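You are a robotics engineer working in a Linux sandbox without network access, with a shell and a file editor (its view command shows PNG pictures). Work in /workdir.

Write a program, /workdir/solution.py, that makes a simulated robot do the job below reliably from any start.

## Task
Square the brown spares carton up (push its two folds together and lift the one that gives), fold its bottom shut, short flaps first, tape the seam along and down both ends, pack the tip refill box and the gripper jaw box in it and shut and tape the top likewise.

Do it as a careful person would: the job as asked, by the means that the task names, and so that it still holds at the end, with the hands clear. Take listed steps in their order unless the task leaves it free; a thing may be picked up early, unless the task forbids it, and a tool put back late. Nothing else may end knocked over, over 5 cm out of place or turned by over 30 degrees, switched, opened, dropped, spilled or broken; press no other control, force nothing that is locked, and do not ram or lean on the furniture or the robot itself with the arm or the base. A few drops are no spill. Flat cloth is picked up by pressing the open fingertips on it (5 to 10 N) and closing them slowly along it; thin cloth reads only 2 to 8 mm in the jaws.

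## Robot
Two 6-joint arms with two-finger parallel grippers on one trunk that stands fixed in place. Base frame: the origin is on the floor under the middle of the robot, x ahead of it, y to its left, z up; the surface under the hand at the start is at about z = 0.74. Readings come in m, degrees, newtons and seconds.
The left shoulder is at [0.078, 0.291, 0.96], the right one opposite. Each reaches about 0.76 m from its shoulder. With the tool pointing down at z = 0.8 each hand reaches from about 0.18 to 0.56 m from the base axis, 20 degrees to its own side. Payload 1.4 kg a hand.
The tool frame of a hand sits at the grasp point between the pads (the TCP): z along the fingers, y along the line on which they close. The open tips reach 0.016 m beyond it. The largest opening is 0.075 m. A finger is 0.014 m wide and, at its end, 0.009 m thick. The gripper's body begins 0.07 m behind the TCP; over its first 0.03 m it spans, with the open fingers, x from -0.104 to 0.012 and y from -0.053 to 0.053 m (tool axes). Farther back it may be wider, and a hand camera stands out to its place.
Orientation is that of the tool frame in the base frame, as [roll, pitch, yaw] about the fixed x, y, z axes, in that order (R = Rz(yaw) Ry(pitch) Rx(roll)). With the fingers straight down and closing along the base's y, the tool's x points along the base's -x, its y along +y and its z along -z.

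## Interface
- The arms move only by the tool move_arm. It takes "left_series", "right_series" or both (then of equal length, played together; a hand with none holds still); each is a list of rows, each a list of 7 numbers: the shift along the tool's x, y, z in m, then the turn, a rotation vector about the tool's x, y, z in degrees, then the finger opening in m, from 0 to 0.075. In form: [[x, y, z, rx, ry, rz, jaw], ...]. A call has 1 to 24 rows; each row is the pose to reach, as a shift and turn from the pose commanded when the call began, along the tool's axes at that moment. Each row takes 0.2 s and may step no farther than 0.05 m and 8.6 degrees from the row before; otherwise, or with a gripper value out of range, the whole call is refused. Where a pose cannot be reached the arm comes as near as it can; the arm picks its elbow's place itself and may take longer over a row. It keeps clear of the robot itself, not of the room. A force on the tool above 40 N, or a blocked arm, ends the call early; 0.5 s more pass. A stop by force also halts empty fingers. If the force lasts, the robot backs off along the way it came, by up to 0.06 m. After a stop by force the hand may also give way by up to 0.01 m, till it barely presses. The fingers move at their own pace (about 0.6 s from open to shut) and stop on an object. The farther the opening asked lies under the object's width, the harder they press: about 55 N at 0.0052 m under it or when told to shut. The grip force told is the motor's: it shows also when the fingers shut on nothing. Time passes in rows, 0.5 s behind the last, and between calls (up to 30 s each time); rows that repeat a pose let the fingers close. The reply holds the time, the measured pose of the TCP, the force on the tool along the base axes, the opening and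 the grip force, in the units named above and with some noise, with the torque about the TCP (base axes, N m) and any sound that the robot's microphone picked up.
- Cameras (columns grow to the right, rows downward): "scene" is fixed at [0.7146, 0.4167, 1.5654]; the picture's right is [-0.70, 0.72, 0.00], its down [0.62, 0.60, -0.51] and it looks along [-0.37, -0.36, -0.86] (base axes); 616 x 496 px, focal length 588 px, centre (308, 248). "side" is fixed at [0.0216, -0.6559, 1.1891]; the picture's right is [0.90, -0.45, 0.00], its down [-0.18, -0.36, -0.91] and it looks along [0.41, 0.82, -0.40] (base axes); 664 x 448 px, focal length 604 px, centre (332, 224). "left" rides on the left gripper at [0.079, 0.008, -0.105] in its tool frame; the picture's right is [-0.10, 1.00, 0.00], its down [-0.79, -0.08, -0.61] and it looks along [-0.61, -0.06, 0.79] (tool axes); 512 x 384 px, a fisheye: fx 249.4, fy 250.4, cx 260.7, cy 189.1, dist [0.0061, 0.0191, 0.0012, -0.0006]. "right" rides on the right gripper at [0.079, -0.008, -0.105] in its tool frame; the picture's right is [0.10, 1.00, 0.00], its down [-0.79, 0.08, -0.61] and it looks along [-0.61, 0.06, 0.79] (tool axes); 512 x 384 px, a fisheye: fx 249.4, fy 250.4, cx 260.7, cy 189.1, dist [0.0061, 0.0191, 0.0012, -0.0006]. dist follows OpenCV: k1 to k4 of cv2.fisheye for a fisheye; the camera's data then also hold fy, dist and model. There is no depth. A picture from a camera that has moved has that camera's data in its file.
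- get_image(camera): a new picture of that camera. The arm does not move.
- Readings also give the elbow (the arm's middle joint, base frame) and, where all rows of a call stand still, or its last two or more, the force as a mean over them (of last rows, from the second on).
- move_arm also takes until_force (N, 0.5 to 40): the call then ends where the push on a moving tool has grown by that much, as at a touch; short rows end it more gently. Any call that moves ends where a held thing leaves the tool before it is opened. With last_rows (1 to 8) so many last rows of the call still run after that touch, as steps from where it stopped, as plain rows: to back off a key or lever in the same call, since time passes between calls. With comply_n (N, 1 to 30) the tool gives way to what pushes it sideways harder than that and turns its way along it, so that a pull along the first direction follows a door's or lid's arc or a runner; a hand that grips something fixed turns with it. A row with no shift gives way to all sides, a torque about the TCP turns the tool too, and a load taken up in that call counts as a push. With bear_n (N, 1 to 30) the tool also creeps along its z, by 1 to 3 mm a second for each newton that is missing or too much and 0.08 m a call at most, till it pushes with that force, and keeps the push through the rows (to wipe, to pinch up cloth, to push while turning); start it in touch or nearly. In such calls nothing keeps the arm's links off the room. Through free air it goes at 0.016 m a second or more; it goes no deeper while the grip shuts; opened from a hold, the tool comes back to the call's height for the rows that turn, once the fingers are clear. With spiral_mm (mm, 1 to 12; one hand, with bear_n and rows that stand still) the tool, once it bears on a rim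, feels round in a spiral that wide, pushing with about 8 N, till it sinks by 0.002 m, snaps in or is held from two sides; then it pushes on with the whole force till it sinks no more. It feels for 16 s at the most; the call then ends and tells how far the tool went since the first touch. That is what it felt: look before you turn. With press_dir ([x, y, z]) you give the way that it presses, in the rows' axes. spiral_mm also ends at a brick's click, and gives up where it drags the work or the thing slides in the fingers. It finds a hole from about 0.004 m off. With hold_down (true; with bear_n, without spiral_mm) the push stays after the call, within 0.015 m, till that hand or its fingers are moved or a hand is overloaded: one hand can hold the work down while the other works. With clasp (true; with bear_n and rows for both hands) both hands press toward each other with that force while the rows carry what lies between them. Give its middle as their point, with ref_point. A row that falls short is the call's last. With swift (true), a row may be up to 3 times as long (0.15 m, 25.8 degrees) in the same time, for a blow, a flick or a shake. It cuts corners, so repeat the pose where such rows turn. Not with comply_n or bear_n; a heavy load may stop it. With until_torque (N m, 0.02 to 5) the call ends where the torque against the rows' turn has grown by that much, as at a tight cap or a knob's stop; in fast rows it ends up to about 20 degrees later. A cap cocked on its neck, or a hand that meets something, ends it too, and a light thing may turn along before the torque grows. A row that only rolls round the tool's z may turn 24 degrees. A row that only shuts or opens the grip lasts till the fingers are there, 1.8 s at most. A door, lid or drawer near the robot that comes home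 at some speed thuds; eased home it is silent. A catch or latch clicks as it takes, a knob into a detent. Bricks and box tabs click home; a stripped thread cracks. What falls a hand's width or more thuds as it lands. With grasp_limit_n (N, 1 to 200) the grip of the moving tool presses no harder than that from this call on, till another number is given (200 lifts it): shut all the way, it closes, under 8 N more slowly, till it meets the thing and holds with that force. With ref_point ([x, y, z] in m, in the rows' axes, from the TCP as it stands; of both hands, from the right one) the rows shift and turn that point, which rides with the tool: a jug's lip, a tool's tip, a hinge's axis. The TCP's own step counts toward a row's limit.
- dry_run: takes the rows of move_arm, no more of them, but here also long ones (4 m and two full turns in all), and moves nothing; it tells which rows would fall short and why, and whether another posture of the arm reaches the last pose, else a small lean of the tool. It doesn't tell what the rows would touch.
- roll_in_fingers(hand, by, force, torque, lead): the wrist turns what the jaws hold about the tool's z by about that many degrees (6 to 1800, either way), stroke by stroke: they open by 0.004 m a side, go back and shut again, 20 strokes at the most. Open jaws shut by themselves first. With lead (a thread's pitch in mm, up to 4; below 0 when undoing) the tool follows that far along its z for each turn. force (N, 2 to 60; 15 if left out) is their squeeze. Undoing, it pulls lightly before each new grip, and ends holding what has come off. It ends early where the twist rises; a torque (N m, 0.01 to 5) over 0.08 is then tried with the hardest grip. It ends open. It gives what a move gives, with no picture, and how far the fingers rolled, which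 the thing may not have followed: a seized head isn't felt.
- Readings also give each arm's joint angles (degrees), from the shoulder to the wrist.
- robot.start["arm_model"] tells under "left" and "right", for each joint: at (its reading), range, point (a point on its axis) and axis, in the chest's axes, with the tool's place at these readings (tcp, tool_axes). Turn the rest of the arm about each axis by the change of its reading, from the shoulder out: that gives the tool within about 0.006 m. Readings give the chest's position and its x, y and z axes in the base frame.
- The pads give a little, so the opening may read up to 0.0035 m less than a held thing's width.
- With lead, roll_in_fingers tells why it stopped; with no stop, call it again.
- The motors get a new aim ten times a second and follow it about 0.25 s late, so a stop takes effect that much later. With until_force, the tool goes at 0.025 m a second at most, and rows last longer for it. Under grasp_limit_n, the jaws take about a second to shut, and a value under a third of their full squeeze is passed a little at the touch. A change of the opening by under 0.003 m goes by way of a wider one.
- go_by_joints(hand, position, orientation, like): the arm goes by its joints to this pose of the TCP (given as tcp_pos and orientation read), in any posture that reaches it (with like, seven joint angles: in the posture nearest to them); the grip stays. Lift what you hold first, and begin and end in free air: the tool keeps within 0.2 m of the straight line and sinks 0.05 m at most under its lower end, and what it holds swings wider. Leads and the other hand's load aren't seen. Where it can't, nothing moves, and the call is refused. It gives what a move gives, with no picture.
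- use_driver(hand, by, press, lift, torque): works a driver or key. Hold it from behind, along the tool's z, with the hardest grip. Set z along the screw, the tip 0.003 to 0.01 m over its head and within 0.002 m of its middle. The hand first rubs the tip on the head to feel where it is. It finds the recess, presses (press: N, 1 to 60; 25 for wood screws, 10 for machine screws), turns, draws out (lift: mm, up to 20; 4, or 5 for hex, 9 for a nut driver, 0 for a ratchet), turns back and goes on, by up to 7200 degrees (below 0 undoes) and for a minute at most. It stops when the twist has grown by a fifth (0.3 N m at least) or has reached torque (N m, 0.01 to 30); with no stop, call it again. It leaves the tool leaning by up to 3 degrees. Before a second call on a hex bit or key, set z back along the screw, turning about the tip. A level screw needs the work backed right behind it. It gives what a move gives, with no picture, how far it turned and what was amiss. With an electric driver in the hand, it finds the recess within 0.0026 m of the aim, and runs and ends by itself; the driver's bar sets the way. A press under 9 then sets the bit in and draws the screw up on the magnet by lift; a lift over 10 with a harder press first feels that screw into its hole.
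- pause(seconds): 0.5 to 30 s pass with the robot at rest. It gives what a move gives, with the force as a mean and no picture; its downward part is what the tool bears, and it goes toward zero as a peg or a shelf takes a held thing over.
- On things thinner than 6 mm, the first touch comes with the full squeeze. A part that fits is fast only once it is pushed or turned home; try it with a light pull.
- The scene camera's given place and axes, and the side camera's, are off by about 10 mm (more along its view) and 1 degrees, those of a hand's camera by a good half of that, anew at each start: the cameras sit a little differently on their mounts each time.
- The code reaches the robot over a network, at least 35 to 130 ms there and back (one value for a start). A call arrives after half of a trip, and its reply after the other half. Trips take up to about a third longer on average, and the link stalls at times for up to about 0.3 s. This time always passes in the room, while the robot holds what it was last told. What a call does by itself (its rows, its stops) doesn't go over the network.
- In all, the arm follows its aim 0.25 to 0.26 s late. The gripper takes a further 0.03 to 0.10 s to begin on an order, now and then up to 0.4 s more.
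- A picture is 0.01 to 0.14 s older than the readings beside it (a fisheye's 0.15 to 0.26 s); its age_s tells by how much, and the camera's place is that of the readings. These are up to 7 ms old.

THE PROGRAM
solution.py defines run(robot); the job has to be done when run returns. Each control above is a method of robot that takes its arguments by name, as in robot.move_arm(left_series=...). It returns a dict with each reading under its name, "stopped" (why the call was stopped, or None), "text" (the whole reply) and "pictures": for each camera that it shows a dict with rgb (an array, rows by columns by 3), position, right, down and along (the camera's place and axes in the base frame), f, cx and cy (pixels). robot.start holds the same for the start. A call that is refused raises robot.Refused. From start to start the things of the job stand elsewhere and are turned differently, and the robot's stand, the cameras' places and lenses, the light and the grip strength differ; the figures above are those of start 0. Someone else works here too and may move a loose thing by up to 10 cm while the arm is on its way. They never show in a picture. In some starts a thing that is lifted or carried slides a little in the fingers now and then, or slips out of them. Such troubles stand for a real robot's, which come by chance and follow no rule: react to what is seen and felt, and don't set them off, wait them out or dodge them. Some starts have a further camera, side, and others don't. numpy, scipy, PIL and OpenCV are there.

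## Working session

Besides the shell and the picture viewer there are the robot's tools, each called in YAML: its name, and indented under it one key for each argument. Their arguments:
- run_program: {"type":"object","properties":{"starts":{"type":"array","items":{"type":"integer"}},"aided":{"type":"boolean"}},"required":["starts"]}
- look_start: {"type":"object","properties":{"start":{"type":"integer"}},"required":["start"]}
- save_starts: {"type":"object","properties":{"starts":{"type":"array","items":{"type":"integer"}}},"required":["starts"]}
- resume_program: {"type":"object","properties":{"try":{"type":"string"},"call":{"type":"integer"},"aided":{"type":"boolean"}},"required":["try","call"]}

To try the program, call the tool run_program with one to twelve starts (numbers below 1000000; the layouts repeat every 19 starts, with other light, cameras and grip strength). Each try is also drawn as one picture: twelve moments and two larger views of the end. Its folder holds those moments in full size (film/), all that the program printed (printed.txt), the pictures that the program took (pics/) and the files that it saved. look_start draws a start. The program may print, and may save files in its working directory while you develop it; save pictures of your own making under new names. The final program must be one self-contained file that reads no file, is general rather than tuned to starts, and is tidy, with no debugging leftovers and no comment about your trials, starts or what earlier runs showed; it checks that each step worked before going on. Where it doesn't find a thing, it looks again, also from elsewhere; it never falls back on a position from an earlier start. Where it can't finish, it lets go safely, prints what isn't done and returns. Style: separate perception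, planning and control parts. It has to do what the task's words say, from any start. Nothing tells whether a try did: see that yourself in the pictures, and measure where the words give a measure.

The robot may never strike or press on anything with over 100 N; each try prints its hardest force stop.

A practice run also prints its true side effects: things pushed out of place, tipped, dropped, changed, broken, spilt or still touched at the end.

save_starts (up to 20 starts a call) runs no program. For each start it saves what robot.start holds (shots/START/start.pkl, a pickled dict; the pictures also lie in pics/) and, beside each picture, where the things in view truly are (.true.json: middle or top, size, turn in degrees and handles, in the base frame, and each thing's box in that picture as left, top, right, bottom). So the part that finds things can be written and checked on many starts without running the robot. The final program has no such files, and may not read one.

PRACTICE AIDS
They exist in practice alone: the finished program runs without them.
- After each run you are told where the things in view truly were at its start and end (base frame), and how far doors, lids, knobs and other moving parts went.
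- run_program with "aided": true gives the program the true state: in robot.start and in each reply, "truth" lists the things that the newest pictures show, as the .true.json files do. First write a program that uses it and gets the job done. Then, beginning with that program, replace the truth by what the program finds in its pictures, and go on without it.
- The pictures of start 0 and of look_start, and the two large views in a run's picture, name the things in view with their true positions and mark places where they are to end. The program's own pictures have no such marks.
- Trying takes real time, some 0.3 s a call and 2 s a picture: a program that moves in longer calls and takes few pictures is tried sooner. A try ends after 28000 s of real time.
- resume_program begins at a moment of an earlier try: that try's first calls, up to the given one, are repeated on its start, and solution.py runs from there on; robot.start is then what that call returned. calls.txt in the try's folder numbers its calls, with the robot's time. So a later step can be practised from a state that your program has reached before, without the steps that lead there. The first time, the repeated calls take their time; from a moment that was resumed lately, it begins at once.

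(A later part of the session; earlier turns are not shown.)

```bash
cd /workdir && cat s/d_planning.py
```

```text
# ======================================================================================================
# Planning
# ======================================================================================================

WORK_AREA = ((0.2, 0.56), (-0.31, 0.36))    # what the hands sweep low over the table
PARKING = ((0.23, 0.68), (-0.635, 0.55))    # where things may be set aside
UNSEEN = [(block(0.4, 1.0, 0.58), pose(p=[0.73, 0, TABLE])), (block(0.9, 2.0, 0.14), pose(p=[0.6, 0, TABLE]))]
FLAT_PLACE = level([0.355, 0.07, TABLE], -90)
FOLDING_PLACE = level([0.355, 0, TABLE], -90)
TAPING_PLACE = level([0.42, -0.025, TABLE], -34)
RELAXED = np.array([0, 10, 110, 30, 90, 0.0])
SIGHT_LINE = rot(Y, 20)                     # turns the line that a hand's camera sees best along onto the tool's z
CAMERA = np.array([0.079, 0, -0.105])


class Aim:
    """A tool pose (None: stay), the force to exert there at a point in tool axes, and the jaws' opening."""

    def __init__(self, T=None, force=NONE, jaw=None, at=0.012 * Z):
        self.T, self.force, self.jaw, self.at = T, np.asarray(force, float), jaw, at


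# ------------------------------------------------------------------------------------------ free ways

class Space:
    """The boxes that an arm has to keep off."""

    def __init__(self, solids):
        solids = [*solids, *ROBOT_STAND[:2], TABLE_TOP]
        self.R = np.array([T[:3, :3] for _, T in solids])
        self.p = np.array([T[:3, 3] for _, T in solids])
        self.half = np.array([solid.half for solid, _ in solids])

    def gaps(self, spheres):
        """For each box, how far the nearest of the spheres is from it."""
        beyond = abs((spheres[None, :, :3] - self.p[:, None]) @ self.R) - self.half[:, None]
        return (length(np.maximum(beyond, 0)) + np.minimum(beyond.max(axis=2), 0) - spheres[:, 3]).min(axis=1)


def solids_of(things):
    return [solid for thing in things for solid in thing.solids()]


def gap_between(these, those):
    return (length(these[:, None, :3] - those[None, :, :3]) - these[:, 3:] - those[:, 3]).min()


def route(arm, other, goal, space, clearance=0.025):
    """A way by the joints to a pose. Gives how much clearance it lacks at its worst, and its poses."""
    kinematics, obstacle = arm.kinematics, other.spheres(other.q_aim, whole=True)

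    def room(q):
        spheres = arm.spheres(q)
        return np.r_[space.gaps(spheres), gap_between(spheres, obstacle)]

    start, end = arm.q_aim, kinematics.solve(goal, arm.q_aim)[0]
    room_at_start, room_at_end = room(start), room(end)

    def lack(way, limit):
        worst = 0.0
        for a, b in zip(way, way[1:]):
            for q in np.linspace(a, b, int(abs(b - a).max() / 4) + 2)[1:]:
                near_ends = np.minimum(room_at_start + 0.001 * abs(q - start).max(),
                                       room_at_end + 0.001 * abs(q - end).max())
                worst = max(worst, (np.minimum(clearance, near_ends - 0.004) - room(q)).max())
                if worst >= limit:
                    return worst
        return worst

    chance, best = np.random.default_rng(0), (lack([start, end], 1), [])
    for attempt in range(120):
        if best[0] <= 0:
            break
        vias = []
        for share in ([0.5], [0.15, 0.85])[attempt % 2]:
            T = kinematics.forward(start + (end - start) * np.clip(share + 0.2 * chance.normal(), 0, 1))
            detour = (0.04 * SIDE[arm.name] * Y + 0.1 * Z + 0.06 * chance.normal(size=3)) * min(1, 0.25 + attempt / 40)
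            via = kinematics.inverse(shifted(T, detour), start + (end - start) * share, 12)[0]
            vias.append(np.clip(via, kinematics.low + 8, kinematics.high - 8))
        best = min(best, (lack([start, *vias, end], best[0]), vias), key=lambda tried: tried[0])
    return best[0], [kinematics.forward(q) for q in best[1]] + [goal]


def comfort(arm, poses, space=None, jaw=0.0):
    """A measure in degrees of how easily an arm takes some poses in turn; below 0 it can't."""
    q, worst = RELAXED, np.inf
    for k, T in enumerate(poses):
        q, miss = arm.kinematics.inverse(T, q, 25) if k else arm.kinematics.solve(T, q)
        worst = min(worst, arm.kinematics.ease(q, miss))
        if space and worst > 0:
            worst = min(worst, 2000 * space.gaps(arm.kinematics.spheres(q, jaw)[:-UPPER_ARM]).min())
    return worst


# ------------------------------------------------------------------------------------------ viewpoints

def gaze(target, azimuth, elevation, distance, roll):
    """The tool pose from which the hand's camera looks at a point."""
    away = rot(Z, azimuth) @ rot(Y, -elevation) @ X
    R = axes(-away, -Z) @ rot(Z, roll) @ SIGHT_LINE
    return pose(R, target + distance * away - R @ CAMERA)


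def viewpoints(arm, target, space, scene_camera):
    """Poses from which a hand sees a point; first those in which the arm leaves the scene camera's view free."""
    marks = target + np.array(list(product((-0.1, 0, 0.1), (-0.13, 0, 0.13), (-0.03, 0.05))))
    outer = target[1] * SIDE[arm.name] > 0.15
    found = []
    for azimuth, elevation in ((180, 66), (140, 66), (100, 70), (-140, 66)) if outer else (
            (105, 45), (130, 45), (80, 42), (150, 55), (105, 30), (130, 30)):
        for roll in (0, 45, -45, 90):
            T = gaze(target, azimuth * SIDE[arm.name], elevation, 0.42, roll * SIDE[arm.name])
            q, miss = arm.kinematics.inverse(T, RELAXED, 20)
            spheres = arm.kinematics.spheres(q, JAW_OPEN)
            if arm.kinematics.ease(q, miss) > 8 and space.gaps(spheres[:-UPPER_ARM]).min() > 0.04:
                hidden = nearest_sphere(spheres * [1, 1, 1, 1.4], scene_camera, unit(marks - scene_camera))
                found.append(((hidden < length(marks - scene_camera)).mean() + 0.03 * len(found), T))
                break
    return [T for _, T in sorted(found, key=lambda view: view[0])]


def calibration_poses(arm, other, target, space, count=9):
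    """Poses from which a hand sees the flat carton, with its joints as differently bent as can be."""
    chance, side, postures = np.random.default_rng(1), SIDE[arm.name], []
    obstacle = other.spheres(other.q_aim, whole=True)
    for _ in range(250):
        azimuth, elevation, distance, roll = chance.uniform((50, 35, 0.27, -110), (200, 88, 0.38, 110))
        q, miss = arm.kinematics.inverse(gaze(target, azimuth * side, elevation, distance, roll), RELAXED, 12)
        spheres = arm.kinematics.spheres(q, JAW_OPEN)
        if (arm.kinematics.ease(q, miss) > 10 and space.gaps(spheres[:-UPPER_ARM]).min() > 0.025
                and gap_between(spheres, obstacle) > 0.08):
            postures.append(q)
    chosen = [arm.q_aim]
    for _ in range(min(count, len(postures))):
        chosen.append(max(postures, key=lambda q: length((q - chosen) * [1.5, 1.5, 1.5, 1, 1, 0.6]).min()))
    tour = [chosen.pop(0)]
    while chosen:
        tour.append(chosen.pop(int(abs(chosen - tour[-1]).max(axis=1).argmin())))
    return [arm.kinematics.forward(q) for q in tour[1:]]


# ------------------------------------------------------------------------------------------ grasps

def fingertips(point, z, x, reach=0.010):
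    """The tool pose that puts the spot this far beyond the TCP on a point."""
    R = axes(z, x)
    return pose(R, np.asarray(point) - reach * R[:, 2])


def slanted(point, out, tilt):
    """Fingertips on a point, with the hand leaning toward out and its camera outermost."""
    return fingertips(point, -unit(out) * sin(tilt) - Z * cos(tilt), unit(out))


def gun_grasp():
    """The tool's pose in the gun's axes: on the handle close behind the roll, leaning back from it."""
    return pose(axes(-Z * cos(12) - HANDLE_WAY * sin(12), -HANDLE_WAY), HANDLE - 0.041 * HANDLE_WAY - 0.001 * Z)


def box_grasp(box, pitch, along=0.0, roll=0):
    """The tool's pose in a box's axes: across it at its top, with the hand's camera toward the box's +x."""
    return pose(rot(X, roll) @ rot(Y, pitch) @ np.diag([1, -1, -1]), [along, 0, box.size[2] / 2 - 0.002])


def turned_round(box):
    return box.at(box.T @ level(NONE, 180))


def packing_grasp(arm, box, place, space):
    """The most comfortable grasp with which the hand fits in the carton while the box is at this place along it."""
    choices = []
    for candidate, pitch in product((box, turned_round(box)), (0, 10, 20)):
        grasp = box_grasp(box, pitch, 0.003 - 0.0017 * pitch + SIDE[arm.name] * place)
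        T = candidate.T @ grasp
        ease = comfort(arm, [shifted(T, 0.07 * Z), T], space, JAW_OPEN)
        choices.append((min(ease, 20) - 0.3 * pitch, candidate, grasp))
    return max(choices, key=lambda choice: choice[0])


def moving_grasp(arm, box, space):
    """The most comfortable of all grasps, for setting a box elsewhere."""
    choices = []
    for candidate, pitch, along, roll in product((box, turned_round(box)), (-20, 0, 20, 40), (0, 0.03), (0, 15, -15)):
        grasp = box_grasp(box, pitch, along, roll)
        T = candidate.T @ grasp
        ease = comfort(arm, [shifted(T, 0.06 * Z), T], space, JAW_OPEN)
        choices.append((min(ease, 20) - 0.05 * abs(pitch) - 100 * along - 0.4 * abs(roll), candidate, grasp))
    return max(choices, key=lambda choice: choice[0])


def footprint(*things):
    return cv2.convexHull(np.float32(np.vstack([thing.corners()[:, :2] for thing in things])))[:, 0]


def rectangle(region):
    return cv2.convexHull(np.float32(list(product(*region))))[:, 0]


def clearance(these, those):
    """About how far two convex polygons are apart; below 0 they overlap."""
    gaps = []
    for a, b in ((these, those), (those, these)):
        sides = unit(np.roll(a, -1, axis=0) - a)
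        normals = np.c_[sides[:, 1], -sides[:, 0]]
        gaps.append(((b @ normals.T).min(axis=0) - (a @ normals.T).max(axis=0)).max())
    return max(gaps)


def parking_places(thing, taken, turns):
    """The thing at free places of the table, clear of the polygons taken; the nearest come first."""
    (near, far), (right, left) = PARKING
    steps = product(np.arange(-0.3, 0.31, 0.02), np.arange(-0.36, 0.37, 0.02), turns)
    for x, y, turn in sorted(steps, key=lambda step: np.hypot(*step[:2]) + 0.0005 * abs(step[2])):
        moved = thing.nudged({'x': x, 'y': y, 'yaw': turn})
        shape = footprint(moved)
        if ((shape > (near, right)) & (shape < (far, left))).all() and all(
                clearance(shape, polygon) > gap for polygon, gap in taken):
            yield moved


# ------------------------------------------------------------------------------------------ the carton

def edge_on(footing, hand, along, height, tilt, across=0.0):
    """Shut fingers that lean out along the lying carton, with their inner edge at a place of its footing."""
    inward = SIDE[hand] * X
    middle = np.array([along, across, height]) - FINGER_THICK * (inward * cos(tilt) + Z * sin(tilt))
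    return footing @ fingertips(middle, inward * sin(tilt) - Z * cos(tilt), -Y, FINGER_END)


def dragging(footing, height, press=0, across=0.0):
    """Both hands on the flat carton."""
    return [Aim(edge_on(footing, hand, along, height, 15, across), -press * Z, 0)
            for hand, along in zip(HANDS, (-0.03, 0.17))]


def rolling(carton, goal, forward):
    """Plans a quarter roll away from the robot, with the carton clasped by its short walls.

    The hands take it near its middle, forward of it by so much. Gives a function that tells the hands' aims
    for an angle, a height over the table, a gap to the walls and a squeeze, and the carton as it ends.
    """
    middle = np.mean([T[:3, 3] for _, T in carton.solids()], axis=0)
    start = level(middle, yaw_of(carton.T)) @ pose(p=-forward * Y)
    corners, held = apply(inv(start), carton.corners()), inv(start) @ carton.T
    end = goal @ pose(p=-held[2, 3] * Y)

    def aims(angle, height, gap=0.0, squeeze=0):
        frame = between(start, end, angle / 90)
        frame[2, 3] = TABLE + 0.002 + height - (corners @ rot(X, -angle).T)[:, 2].min()
        frame = frame @ pose(rot(X, 52 - angle))
        return [Aim(frame @ slanted(-side * X * (0.116 + gap), -side * X, 48) @ pose(rot(Z, -135 * side)),
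                    side * squeeze * frame[:3, 0], 0) for side in SIDE.values()]

    return aims, carton.at(end @ pose(rot(X, -90)) @ held)


def carrying(arms, carton, goal):
    """Plans to clasp the standing carton high on two walls and set it down at a goal.

    Gives a function that tells the hands' aims for a share of the way, a height, a gap and a squeeze.
    """
    start = carton.rim()
    end = shifted(goal, (start[2, 3] - TABLE) * Z)
    axis = 0 if abs(wrapped(yaw_of(start) + 90)) < 45 else 1
    space = Space(carton.solids())

    def aim(hand, style, share, height=0.0, gap=0.0, squeeze=0):
        frame = between(start, end, share)
        out = frame[:3, axis] * np.sign(start[1, axis]) * SIDE[hand]
        point = frame[:3, 3] + out * ((LONG, WIDE)[axis] / 2 + 0.011 + gap) + Z * (height - 0.018)
        return Aim(slanted(point, rot(Z, style[0]) @ out, 48) @ pose(rot(Z, style[1])), -squeeze * out, 0)

    def ease(hand, style):
        return min(comfort(arms[hand], [aim(hand, style, share, 0.02, 0.02).T for share in (0, 1)]) - 15,
                   comfort(arms[hand], [aim(hand, style, 0, 0, 0.006).T], space))

    styles = list(product((-50, -35, -20, 0, 20, 35, 50), (-135, -90, -45, 45, 90, 135, 180)))
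    best = {hand: max(styles, key=lambda style: ease(hand, style)) for hand in HANDS}
    return lambda *place, **more: [aim(hand, best[hand], *place, **more) for hand in HANDS]


def flap_axes(inward, angle):
    """The direction along a flap at this angle, and that out of its outer face."""
    return Z * cos(angle) + inward * sin(angle), Z * sin(angle) - inward * cos(angle)


def on_short_flap(rim, hand, angle, push=0, gap=0.0):
    """Shut fingers on the outside of the short flap on a hand's side."""
    inward = SIDE[hand] * X
    along, out = flap_axes(inward, angle)
    point = -inward * LONG / 2 - Z * BOARD + along * (0.058 - 0.00004 * angle) + out * (BOARD + 0.005 + gap)
    tilt = np.interp(angle, (-30, 0, 90, 150), (60, 55, 40, 20))
    return Aim(rim @ slanted(point, -inward, tilt), -push * rim[:3, :3] @ out, 0)


def in_short_flap(rim, hand, angle, push=0, gap=0.0, height=0.0):
    """Shut fingers on the inside of the short flap on a hand's side, which is bent out by this angle."""
    inward = SIDE[hand] * X
    along, out = flap_axes(inward, -angle)
    point = -inward * (LONG / 2 - (FINGER_THICK + gap) * cos(angle)) + along * 0.055
    point = point + Z * (0.004 * sin(angle) - BOARD + height)
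    return Aim(rim @ fingertips(point, -Z, -Y, 0.012), push * rim[:3, :3] @ out, 0)


def on_long_flap(rim, wall, angle, push=0, gap=0.0, radius=0.052):
    """Shut fingers on the outside of a long flap: the right hand's on the front one, the left hand's on the back one."""
    inward, place, lean, tilt, thick = {'front': (Y, -0.055, -Y, 57, 0.006),
                                        'back': (-Y, -0.03, 0.9 * Y - X, 50, 0.006 + 0.004 * cos(angle))}[wall]
    along, out = flap_axes(inward, angle)
    point = X * place - inward * WIDE / 2 + along * radius + out * (BOARD + thick + gap)
    return Aim(rim @ slanted(point, lean, tilt), -push * rim[:3, :3] @ out, 0)


def astride_back_flap(rim, across, height, jaw, pull=0):
    """The left hand with a finger on either side of the back flap; the inner one keeps the short flap down."""
    return Aim(rim @ slanted([-0.06, across, height], -X, 50), -pull * rim[:3, 1], jaw)


def against_front_wall(rim, gap, push=0):
    return Aim(rim @ slanted([-0.03, -0.08 - gap, -0.012], -Y, 57), push * rim[:3, 1], 0)


def pinching_back_flap(rim, height, jaw):
    return Aim(rim @ slanted([-0.04, 0.072, 0.048 + height], -X, 35), jaw=jaw)


def on_both_flaps(rim, angle, press=0, height=0.0):
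    """The left hand with a finger on either long flap."""
    along, out = flap_axes(-Y, angle)
    finger = Y * WIDE / 2 + 0.047 * along + out * [0, 0.008, 0.009]
    return Aim(rim @ slanted([-0.06, 0, finger[2] + height], -X, 25), -press * Z, 2 * finger[1] - FINGER_THICK)


def beside_seam(rim, along, across, height=0.0, press=0):
    """The left hand on the shut back flap, out of the tape gun's way."""
    point = [along, across, BOARD + 0.008 + height]
    return Aim(rim @ fingertips(point, 0.2 * X - 0.6 * Y - Z, rot(Z, -30) @ -X, 0.012), -press * Z, 0)


def gun_on_seam(rim, along, height, lean):
    """The gun with its roller over the seam, leading toward the left wall; its handle leans that way."""
    return rim @ pose(rot(Y, -lean) @ np.column_stack([X, Z, -Y]), [along, 0, BOARD + height])


def in_carton(carton, box, hand, along, across, height, tilt):
    """The pose of a box this high over the floor of the carton."""
    rise = box.size[2] / 2 * cos(tilt) + box.size[1] / 2 * abs(sin(tilt)) + height
    floor = level([*carton.T[:2, 3], TABLE + 0.0085], yaw_of(carton.T))
    return floor @ pose(rot(X, -tilt) @ rot(Z, 180 * (hand == 'left')), [along, across, rise])
```

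```bash
cd /workdir && cat s/e_control.py
```

```text
# ======================================================================================================
# Control
# ======================================================================================================

STIFFNESS = np.array([75.0, 85, 80, 10, 12, 10])            # N m for each radian
FRICTION = np.array([0.35, 1.1, 1.0, 1.35, 1.15, 1.35])     # how far each joint trails its command
BACKLASH = np.array([0.15, 0, 0, 0.5, 0.35, 0.65])          # how far each joint trails its reading
SETTLED = np.array([0.12, 0.15, 0.15, 0.3, 0.3, 0.6])
ROW_TIME, ROW_SHIFT, ROW_TURN, ROWS = 0.2, 0.047, 8.2, 24

Load = namedtuple('Load', 'name grasp spheres weight balance')


class Interrupted(Exception):
    """A motion was stopped, or something isn't as expected; the step may be tried again."""


class Arm:
    """What is known of one arm. Commands lead the aim by what the soft joints lose to friction and load."""

    def __init__(self, name, start):
        self.name = name
        self.kinematics = Kinematics(start['arm_model'][name], np.array(start['chest position']))
        self.offsets, self.load = np.zeros(6), None
        self.read(start)
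        self.jaw = JAW_OPEN
        self.forget_command()

    def read(self, reply):
        orientation = Rotation.from_euler('xyz', reply[self.name + '_orientation'], degrees=True).as_matrix()
        self.reading = pose(orientation, reply[self.name + '_tcp_pos'])
        self.q_read = self.kinematics.inverse(self.reading, np.array(reply[self.name + '_joint angles'])[JOINTS], 3)[0]
        self.width = reply[self.name + '_grip_width']

    @property
    def q(self):
        return self.q_read + self.offsets - BACKLASH * self.ways

    @property
    def T(self):
        return self.kinematics.forward(self.q)

    def forget_command(self):
        """After a stop the robot's commanded pose is the one that it reads."""
        self.ways, self.wrench, self.trim = np.zeros((3, 6))
        self.commanded, self.aim, self.q_aim = self.reading, self.T, self.q

    def set_offsets(self, offsets):
        self.q_aim, self.offsets = self.q_aim + offsets - self.offsets, offsets
        self.aim = self.kinematics.forward(self.q_aim)

    def spheres(self, q, whole=False):
        """The arm's spheres in a posture, with those of what it holds."""
        spheres = self.kinematics.spheres(q, self.jaw)[:None if whole else -UPPER_ARM]
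        if self.load is None:
            return spheres
        return np.vstack([spheres, placed_spheres(self.kinematics.forward(q) @ inv(self.load.grasp), self.load.spheres)])

    def command_for(self, T, wrench):
        """Takes a new aim and gives the pose to command for it."""
        q = self.kinematics.inverse(T, self.q_aim)[0]
        self.ways = np.clip(self.ways + (q - self.q_aim) / 0.4, -1, 1)
        self.q_aim, self.aim, self.wrench = q, T, wrench
        if self.load is not None:
            lever = apply(T @ inv(self.load.grasp), self.load.balance) - T[:3, 3]
            wrench = wrench + np.r_[Z, np.cross(lever, Z)] * self.load.weight
        lead = np.degrees(self.kinematics.jacobian(q)[1].T @ wrench / STIFFNESS) + (FRICTION + BACKLASH) * self.ways
        q = q - self.offsets + lead + self.trim
        return self.kinematics.forward(np.clip(q, self.kinematics.low + 2, self.kinematics.high - 2))

    def error(self):
        """How far the fingertips are from their aim."""
        return apply(self.T, 0.014 * Z) - apply(self.aim, 0.014 * Z)


class Rig:
    """Moves both arms through aims."""

    def __init__(self, robot):
        self.robot, self.sounds = robot, ''
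        self.arms = {hand: Arm(hand, robot.start) for hand in HANDS}

    def _take(self, reply):
        self.sounds += str(reply.get('heard', ''))
        for arm in self.arms.values():
            arm.read(reply)

    def heard(self):
        """The sounds since this was last asked."""
        sounds, self.sounds = self.sounds, ''
        return sounds

    def move(self, left=None, right=None, speed=0.15, turn=None, rows=1, hold=0, by_joints=False, **options):
        """Takes each hand through its poses or aims in step with the other; every leg lasts so many rows or more."""
        paths = {hand: [aim if isinstance(aim, Aim) else Aim(aim) for aim in (path if isinstance(path, list) else [path])]
                 for hand, path in zip(HANDS, (left, right)) if path is not None}
        turn = turn or np.clip(40 * speed, 2, 6)
        plan = {hand: [] for hand in paths}
        for i in range(max(map(len, paths.values()))):
            legs = {hand: self._leg(self.arms[hand], path[min(i, len(path) - 1)], by_joints) for hand, path in paths.items()}
            count = max(rows, *(int(np.ceil(max(shift / speed / ROW_TIME, bend / turn, change / 4) - 0.01))
                                for _, shift, bend, change in legs.values()))
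            for hand, (along, *_) in legs.items():
                arm = self.arms[hand]
                plan[hand] += [(arm.command_for(*along(k / count)), arm.jaw) for k in range(1, count + 1)]
        self._play({hand: steps + steps[-1:] * hold for hand, steps in plan.items()}, **options)

    def move_both(self, pairs, **options):
        self.move(*map(list, zip(*pairs)), **options)

    @staticmethod
    def _leg(arm, aim, by_joints):
        """A function that gives pose and wrench along the way to an aim; its length, its turn and its change of force."""
        start, first, q = arm.aim, arm.wrench, arm.q_aim
        end = start if aim.T is None else aim.T
        last = np.r_[aim.force, np.cross(end[:3, :3] @ aim.at, aim.force)]
        shift, bend = apart(start, end)
        swing = arm.kinematics.solve(end, q)[0] - q if by_joints else np.zeros(6)
        if aim.jaw is not None:
            arm.jaw = aim.jaw
        if shift > 0.004 or bend > 2:
            arm.trim = np.zeros(6)

        def along(share):
            T = arm.kinematics.forward(q + swing * share) if by_joints and share < 1 else between(start, end, share)
            return T, first + (last - first) * share

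        return along, shift, max(bend, abs(swing).max()), length((last - first)[:3])

    def _play(self, plan, **options):
        rows, before = {hand: [] for hand in plan}, {hand: self.arms[hand].commanded for hand in plan}
        for steps in zip(*plan.values()):
            spans = [apart(before[hand], T) for hand, (T, _) in zip(plan, steps)]
            count = int(max(max(shift / ROW_SHIFT, bend / ROW_TURN) for shift, bend in spans)) + 1
            for hand, (T, jaw) in zip(plan, steps):
                rows[hand] += [(between(before[hand], T, k / count), jaw) for k in range(1, count + 1)]
                before[hand] = T
        for first in range(0, max(map(len, rows.values())), ROWS):
            series = {}
            for hand in rows:
                arm, part = self.arms[hand], rows[hand][first:first + ROWS]
                series[hand + '_series'] = [[*untwist(inv(arm.commanded) @ T).tolist(), float(np.clip(jaw, 0, JAW_OPEN))]
                                            for T, jaw in part]
                arm.commanded = part[-1][0]
            reply = self.robot.move_arm(**series, **options)
            self._take(reply)
            if reply['stopped'] or 'out of reach' in reply['text']:
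                for arm in self.arms.values():
                    arm.forget_command()
                    if 'now the measured one' not in (reply['stopped'] or ''):
                        self.anchor(arm.name)
                raise Interrupted(reply['stopped'] or 'a pose was out of reach')

    def anchor(self, hand):
        """Commands a hand's aim outright, so that the robot and this program agree on the commanded pose."""
        arm = self.arms[hand]
        T = arm.command_for(arm.aim, arm.wrench)
        orientation = Rotation.from_matrix(T[:3, :3]).as_euler('xyz', degrees=True)
        try:
            self._take(self.robot.go_by_joints(hand=hand, position=T[:3, 3].tolist(), orientation=orientation.tolist(),
                                               like=np.insert(arm.q_read, 2, 0).tolist()))
            arm.commanded = T
        except self.robot.Refused:
            pass

    def settle(self, *hands):
        """Nudges free hands till they are within 2 mm of their aims."""
        for _ in range(3):
            plan = {}
            for arm in (self.arms[hand] for hand in hands if length(self.arms[hand].error()) > 0.002):
                miss = arm.q_aim - arm.q
                off = abs(miss) > SETTLED
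                arm.trim = np.where(off, np.where(np.sign(miss) * arm.ways > 0.9, arm.trim + 0.7 * miss, 0), arm.trim)
                arm.ways = np.where(off, np.sign(miss), arm.ways)
                plan[arm.name] = [(arm.command_for(arm.aim, arm.wrench), arm.jaw)]
            if plan:
                self._play(plan)

    def travel(self, space, left=None, right=None):
        """Takes the hands to their aims through free air, one after the other."""
        goals = {hand: aim if isinstance(aim, Aim) else Aim(aim) for hand, aim in zip(HANDS, (left, right))
                 if aim is not None}
        while goals:
            routes = {}
            for hand, aim in goals.items():
                arm = self.arms[hand]
                arm.jaw = arm.jaw if aim.jaw is None else aim.jaw
                routes[hand] = route(arm, self.arms[OTHER[hand]], aim.T, space)
                if routes[hand][0] <= 0:
                    break
            hand = min(routes, key=lambda name: routes[name][0])
            del goals[hand]
            self.move(**{hand: routes[hand][1]}, speed=0.15 if self.arms[hand].load else 0.2, by_joints=True,
                      hold=int(not goals))

    def pause(self, seconds):
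        self._take(self.robot.pause(seconds=seconds))
```

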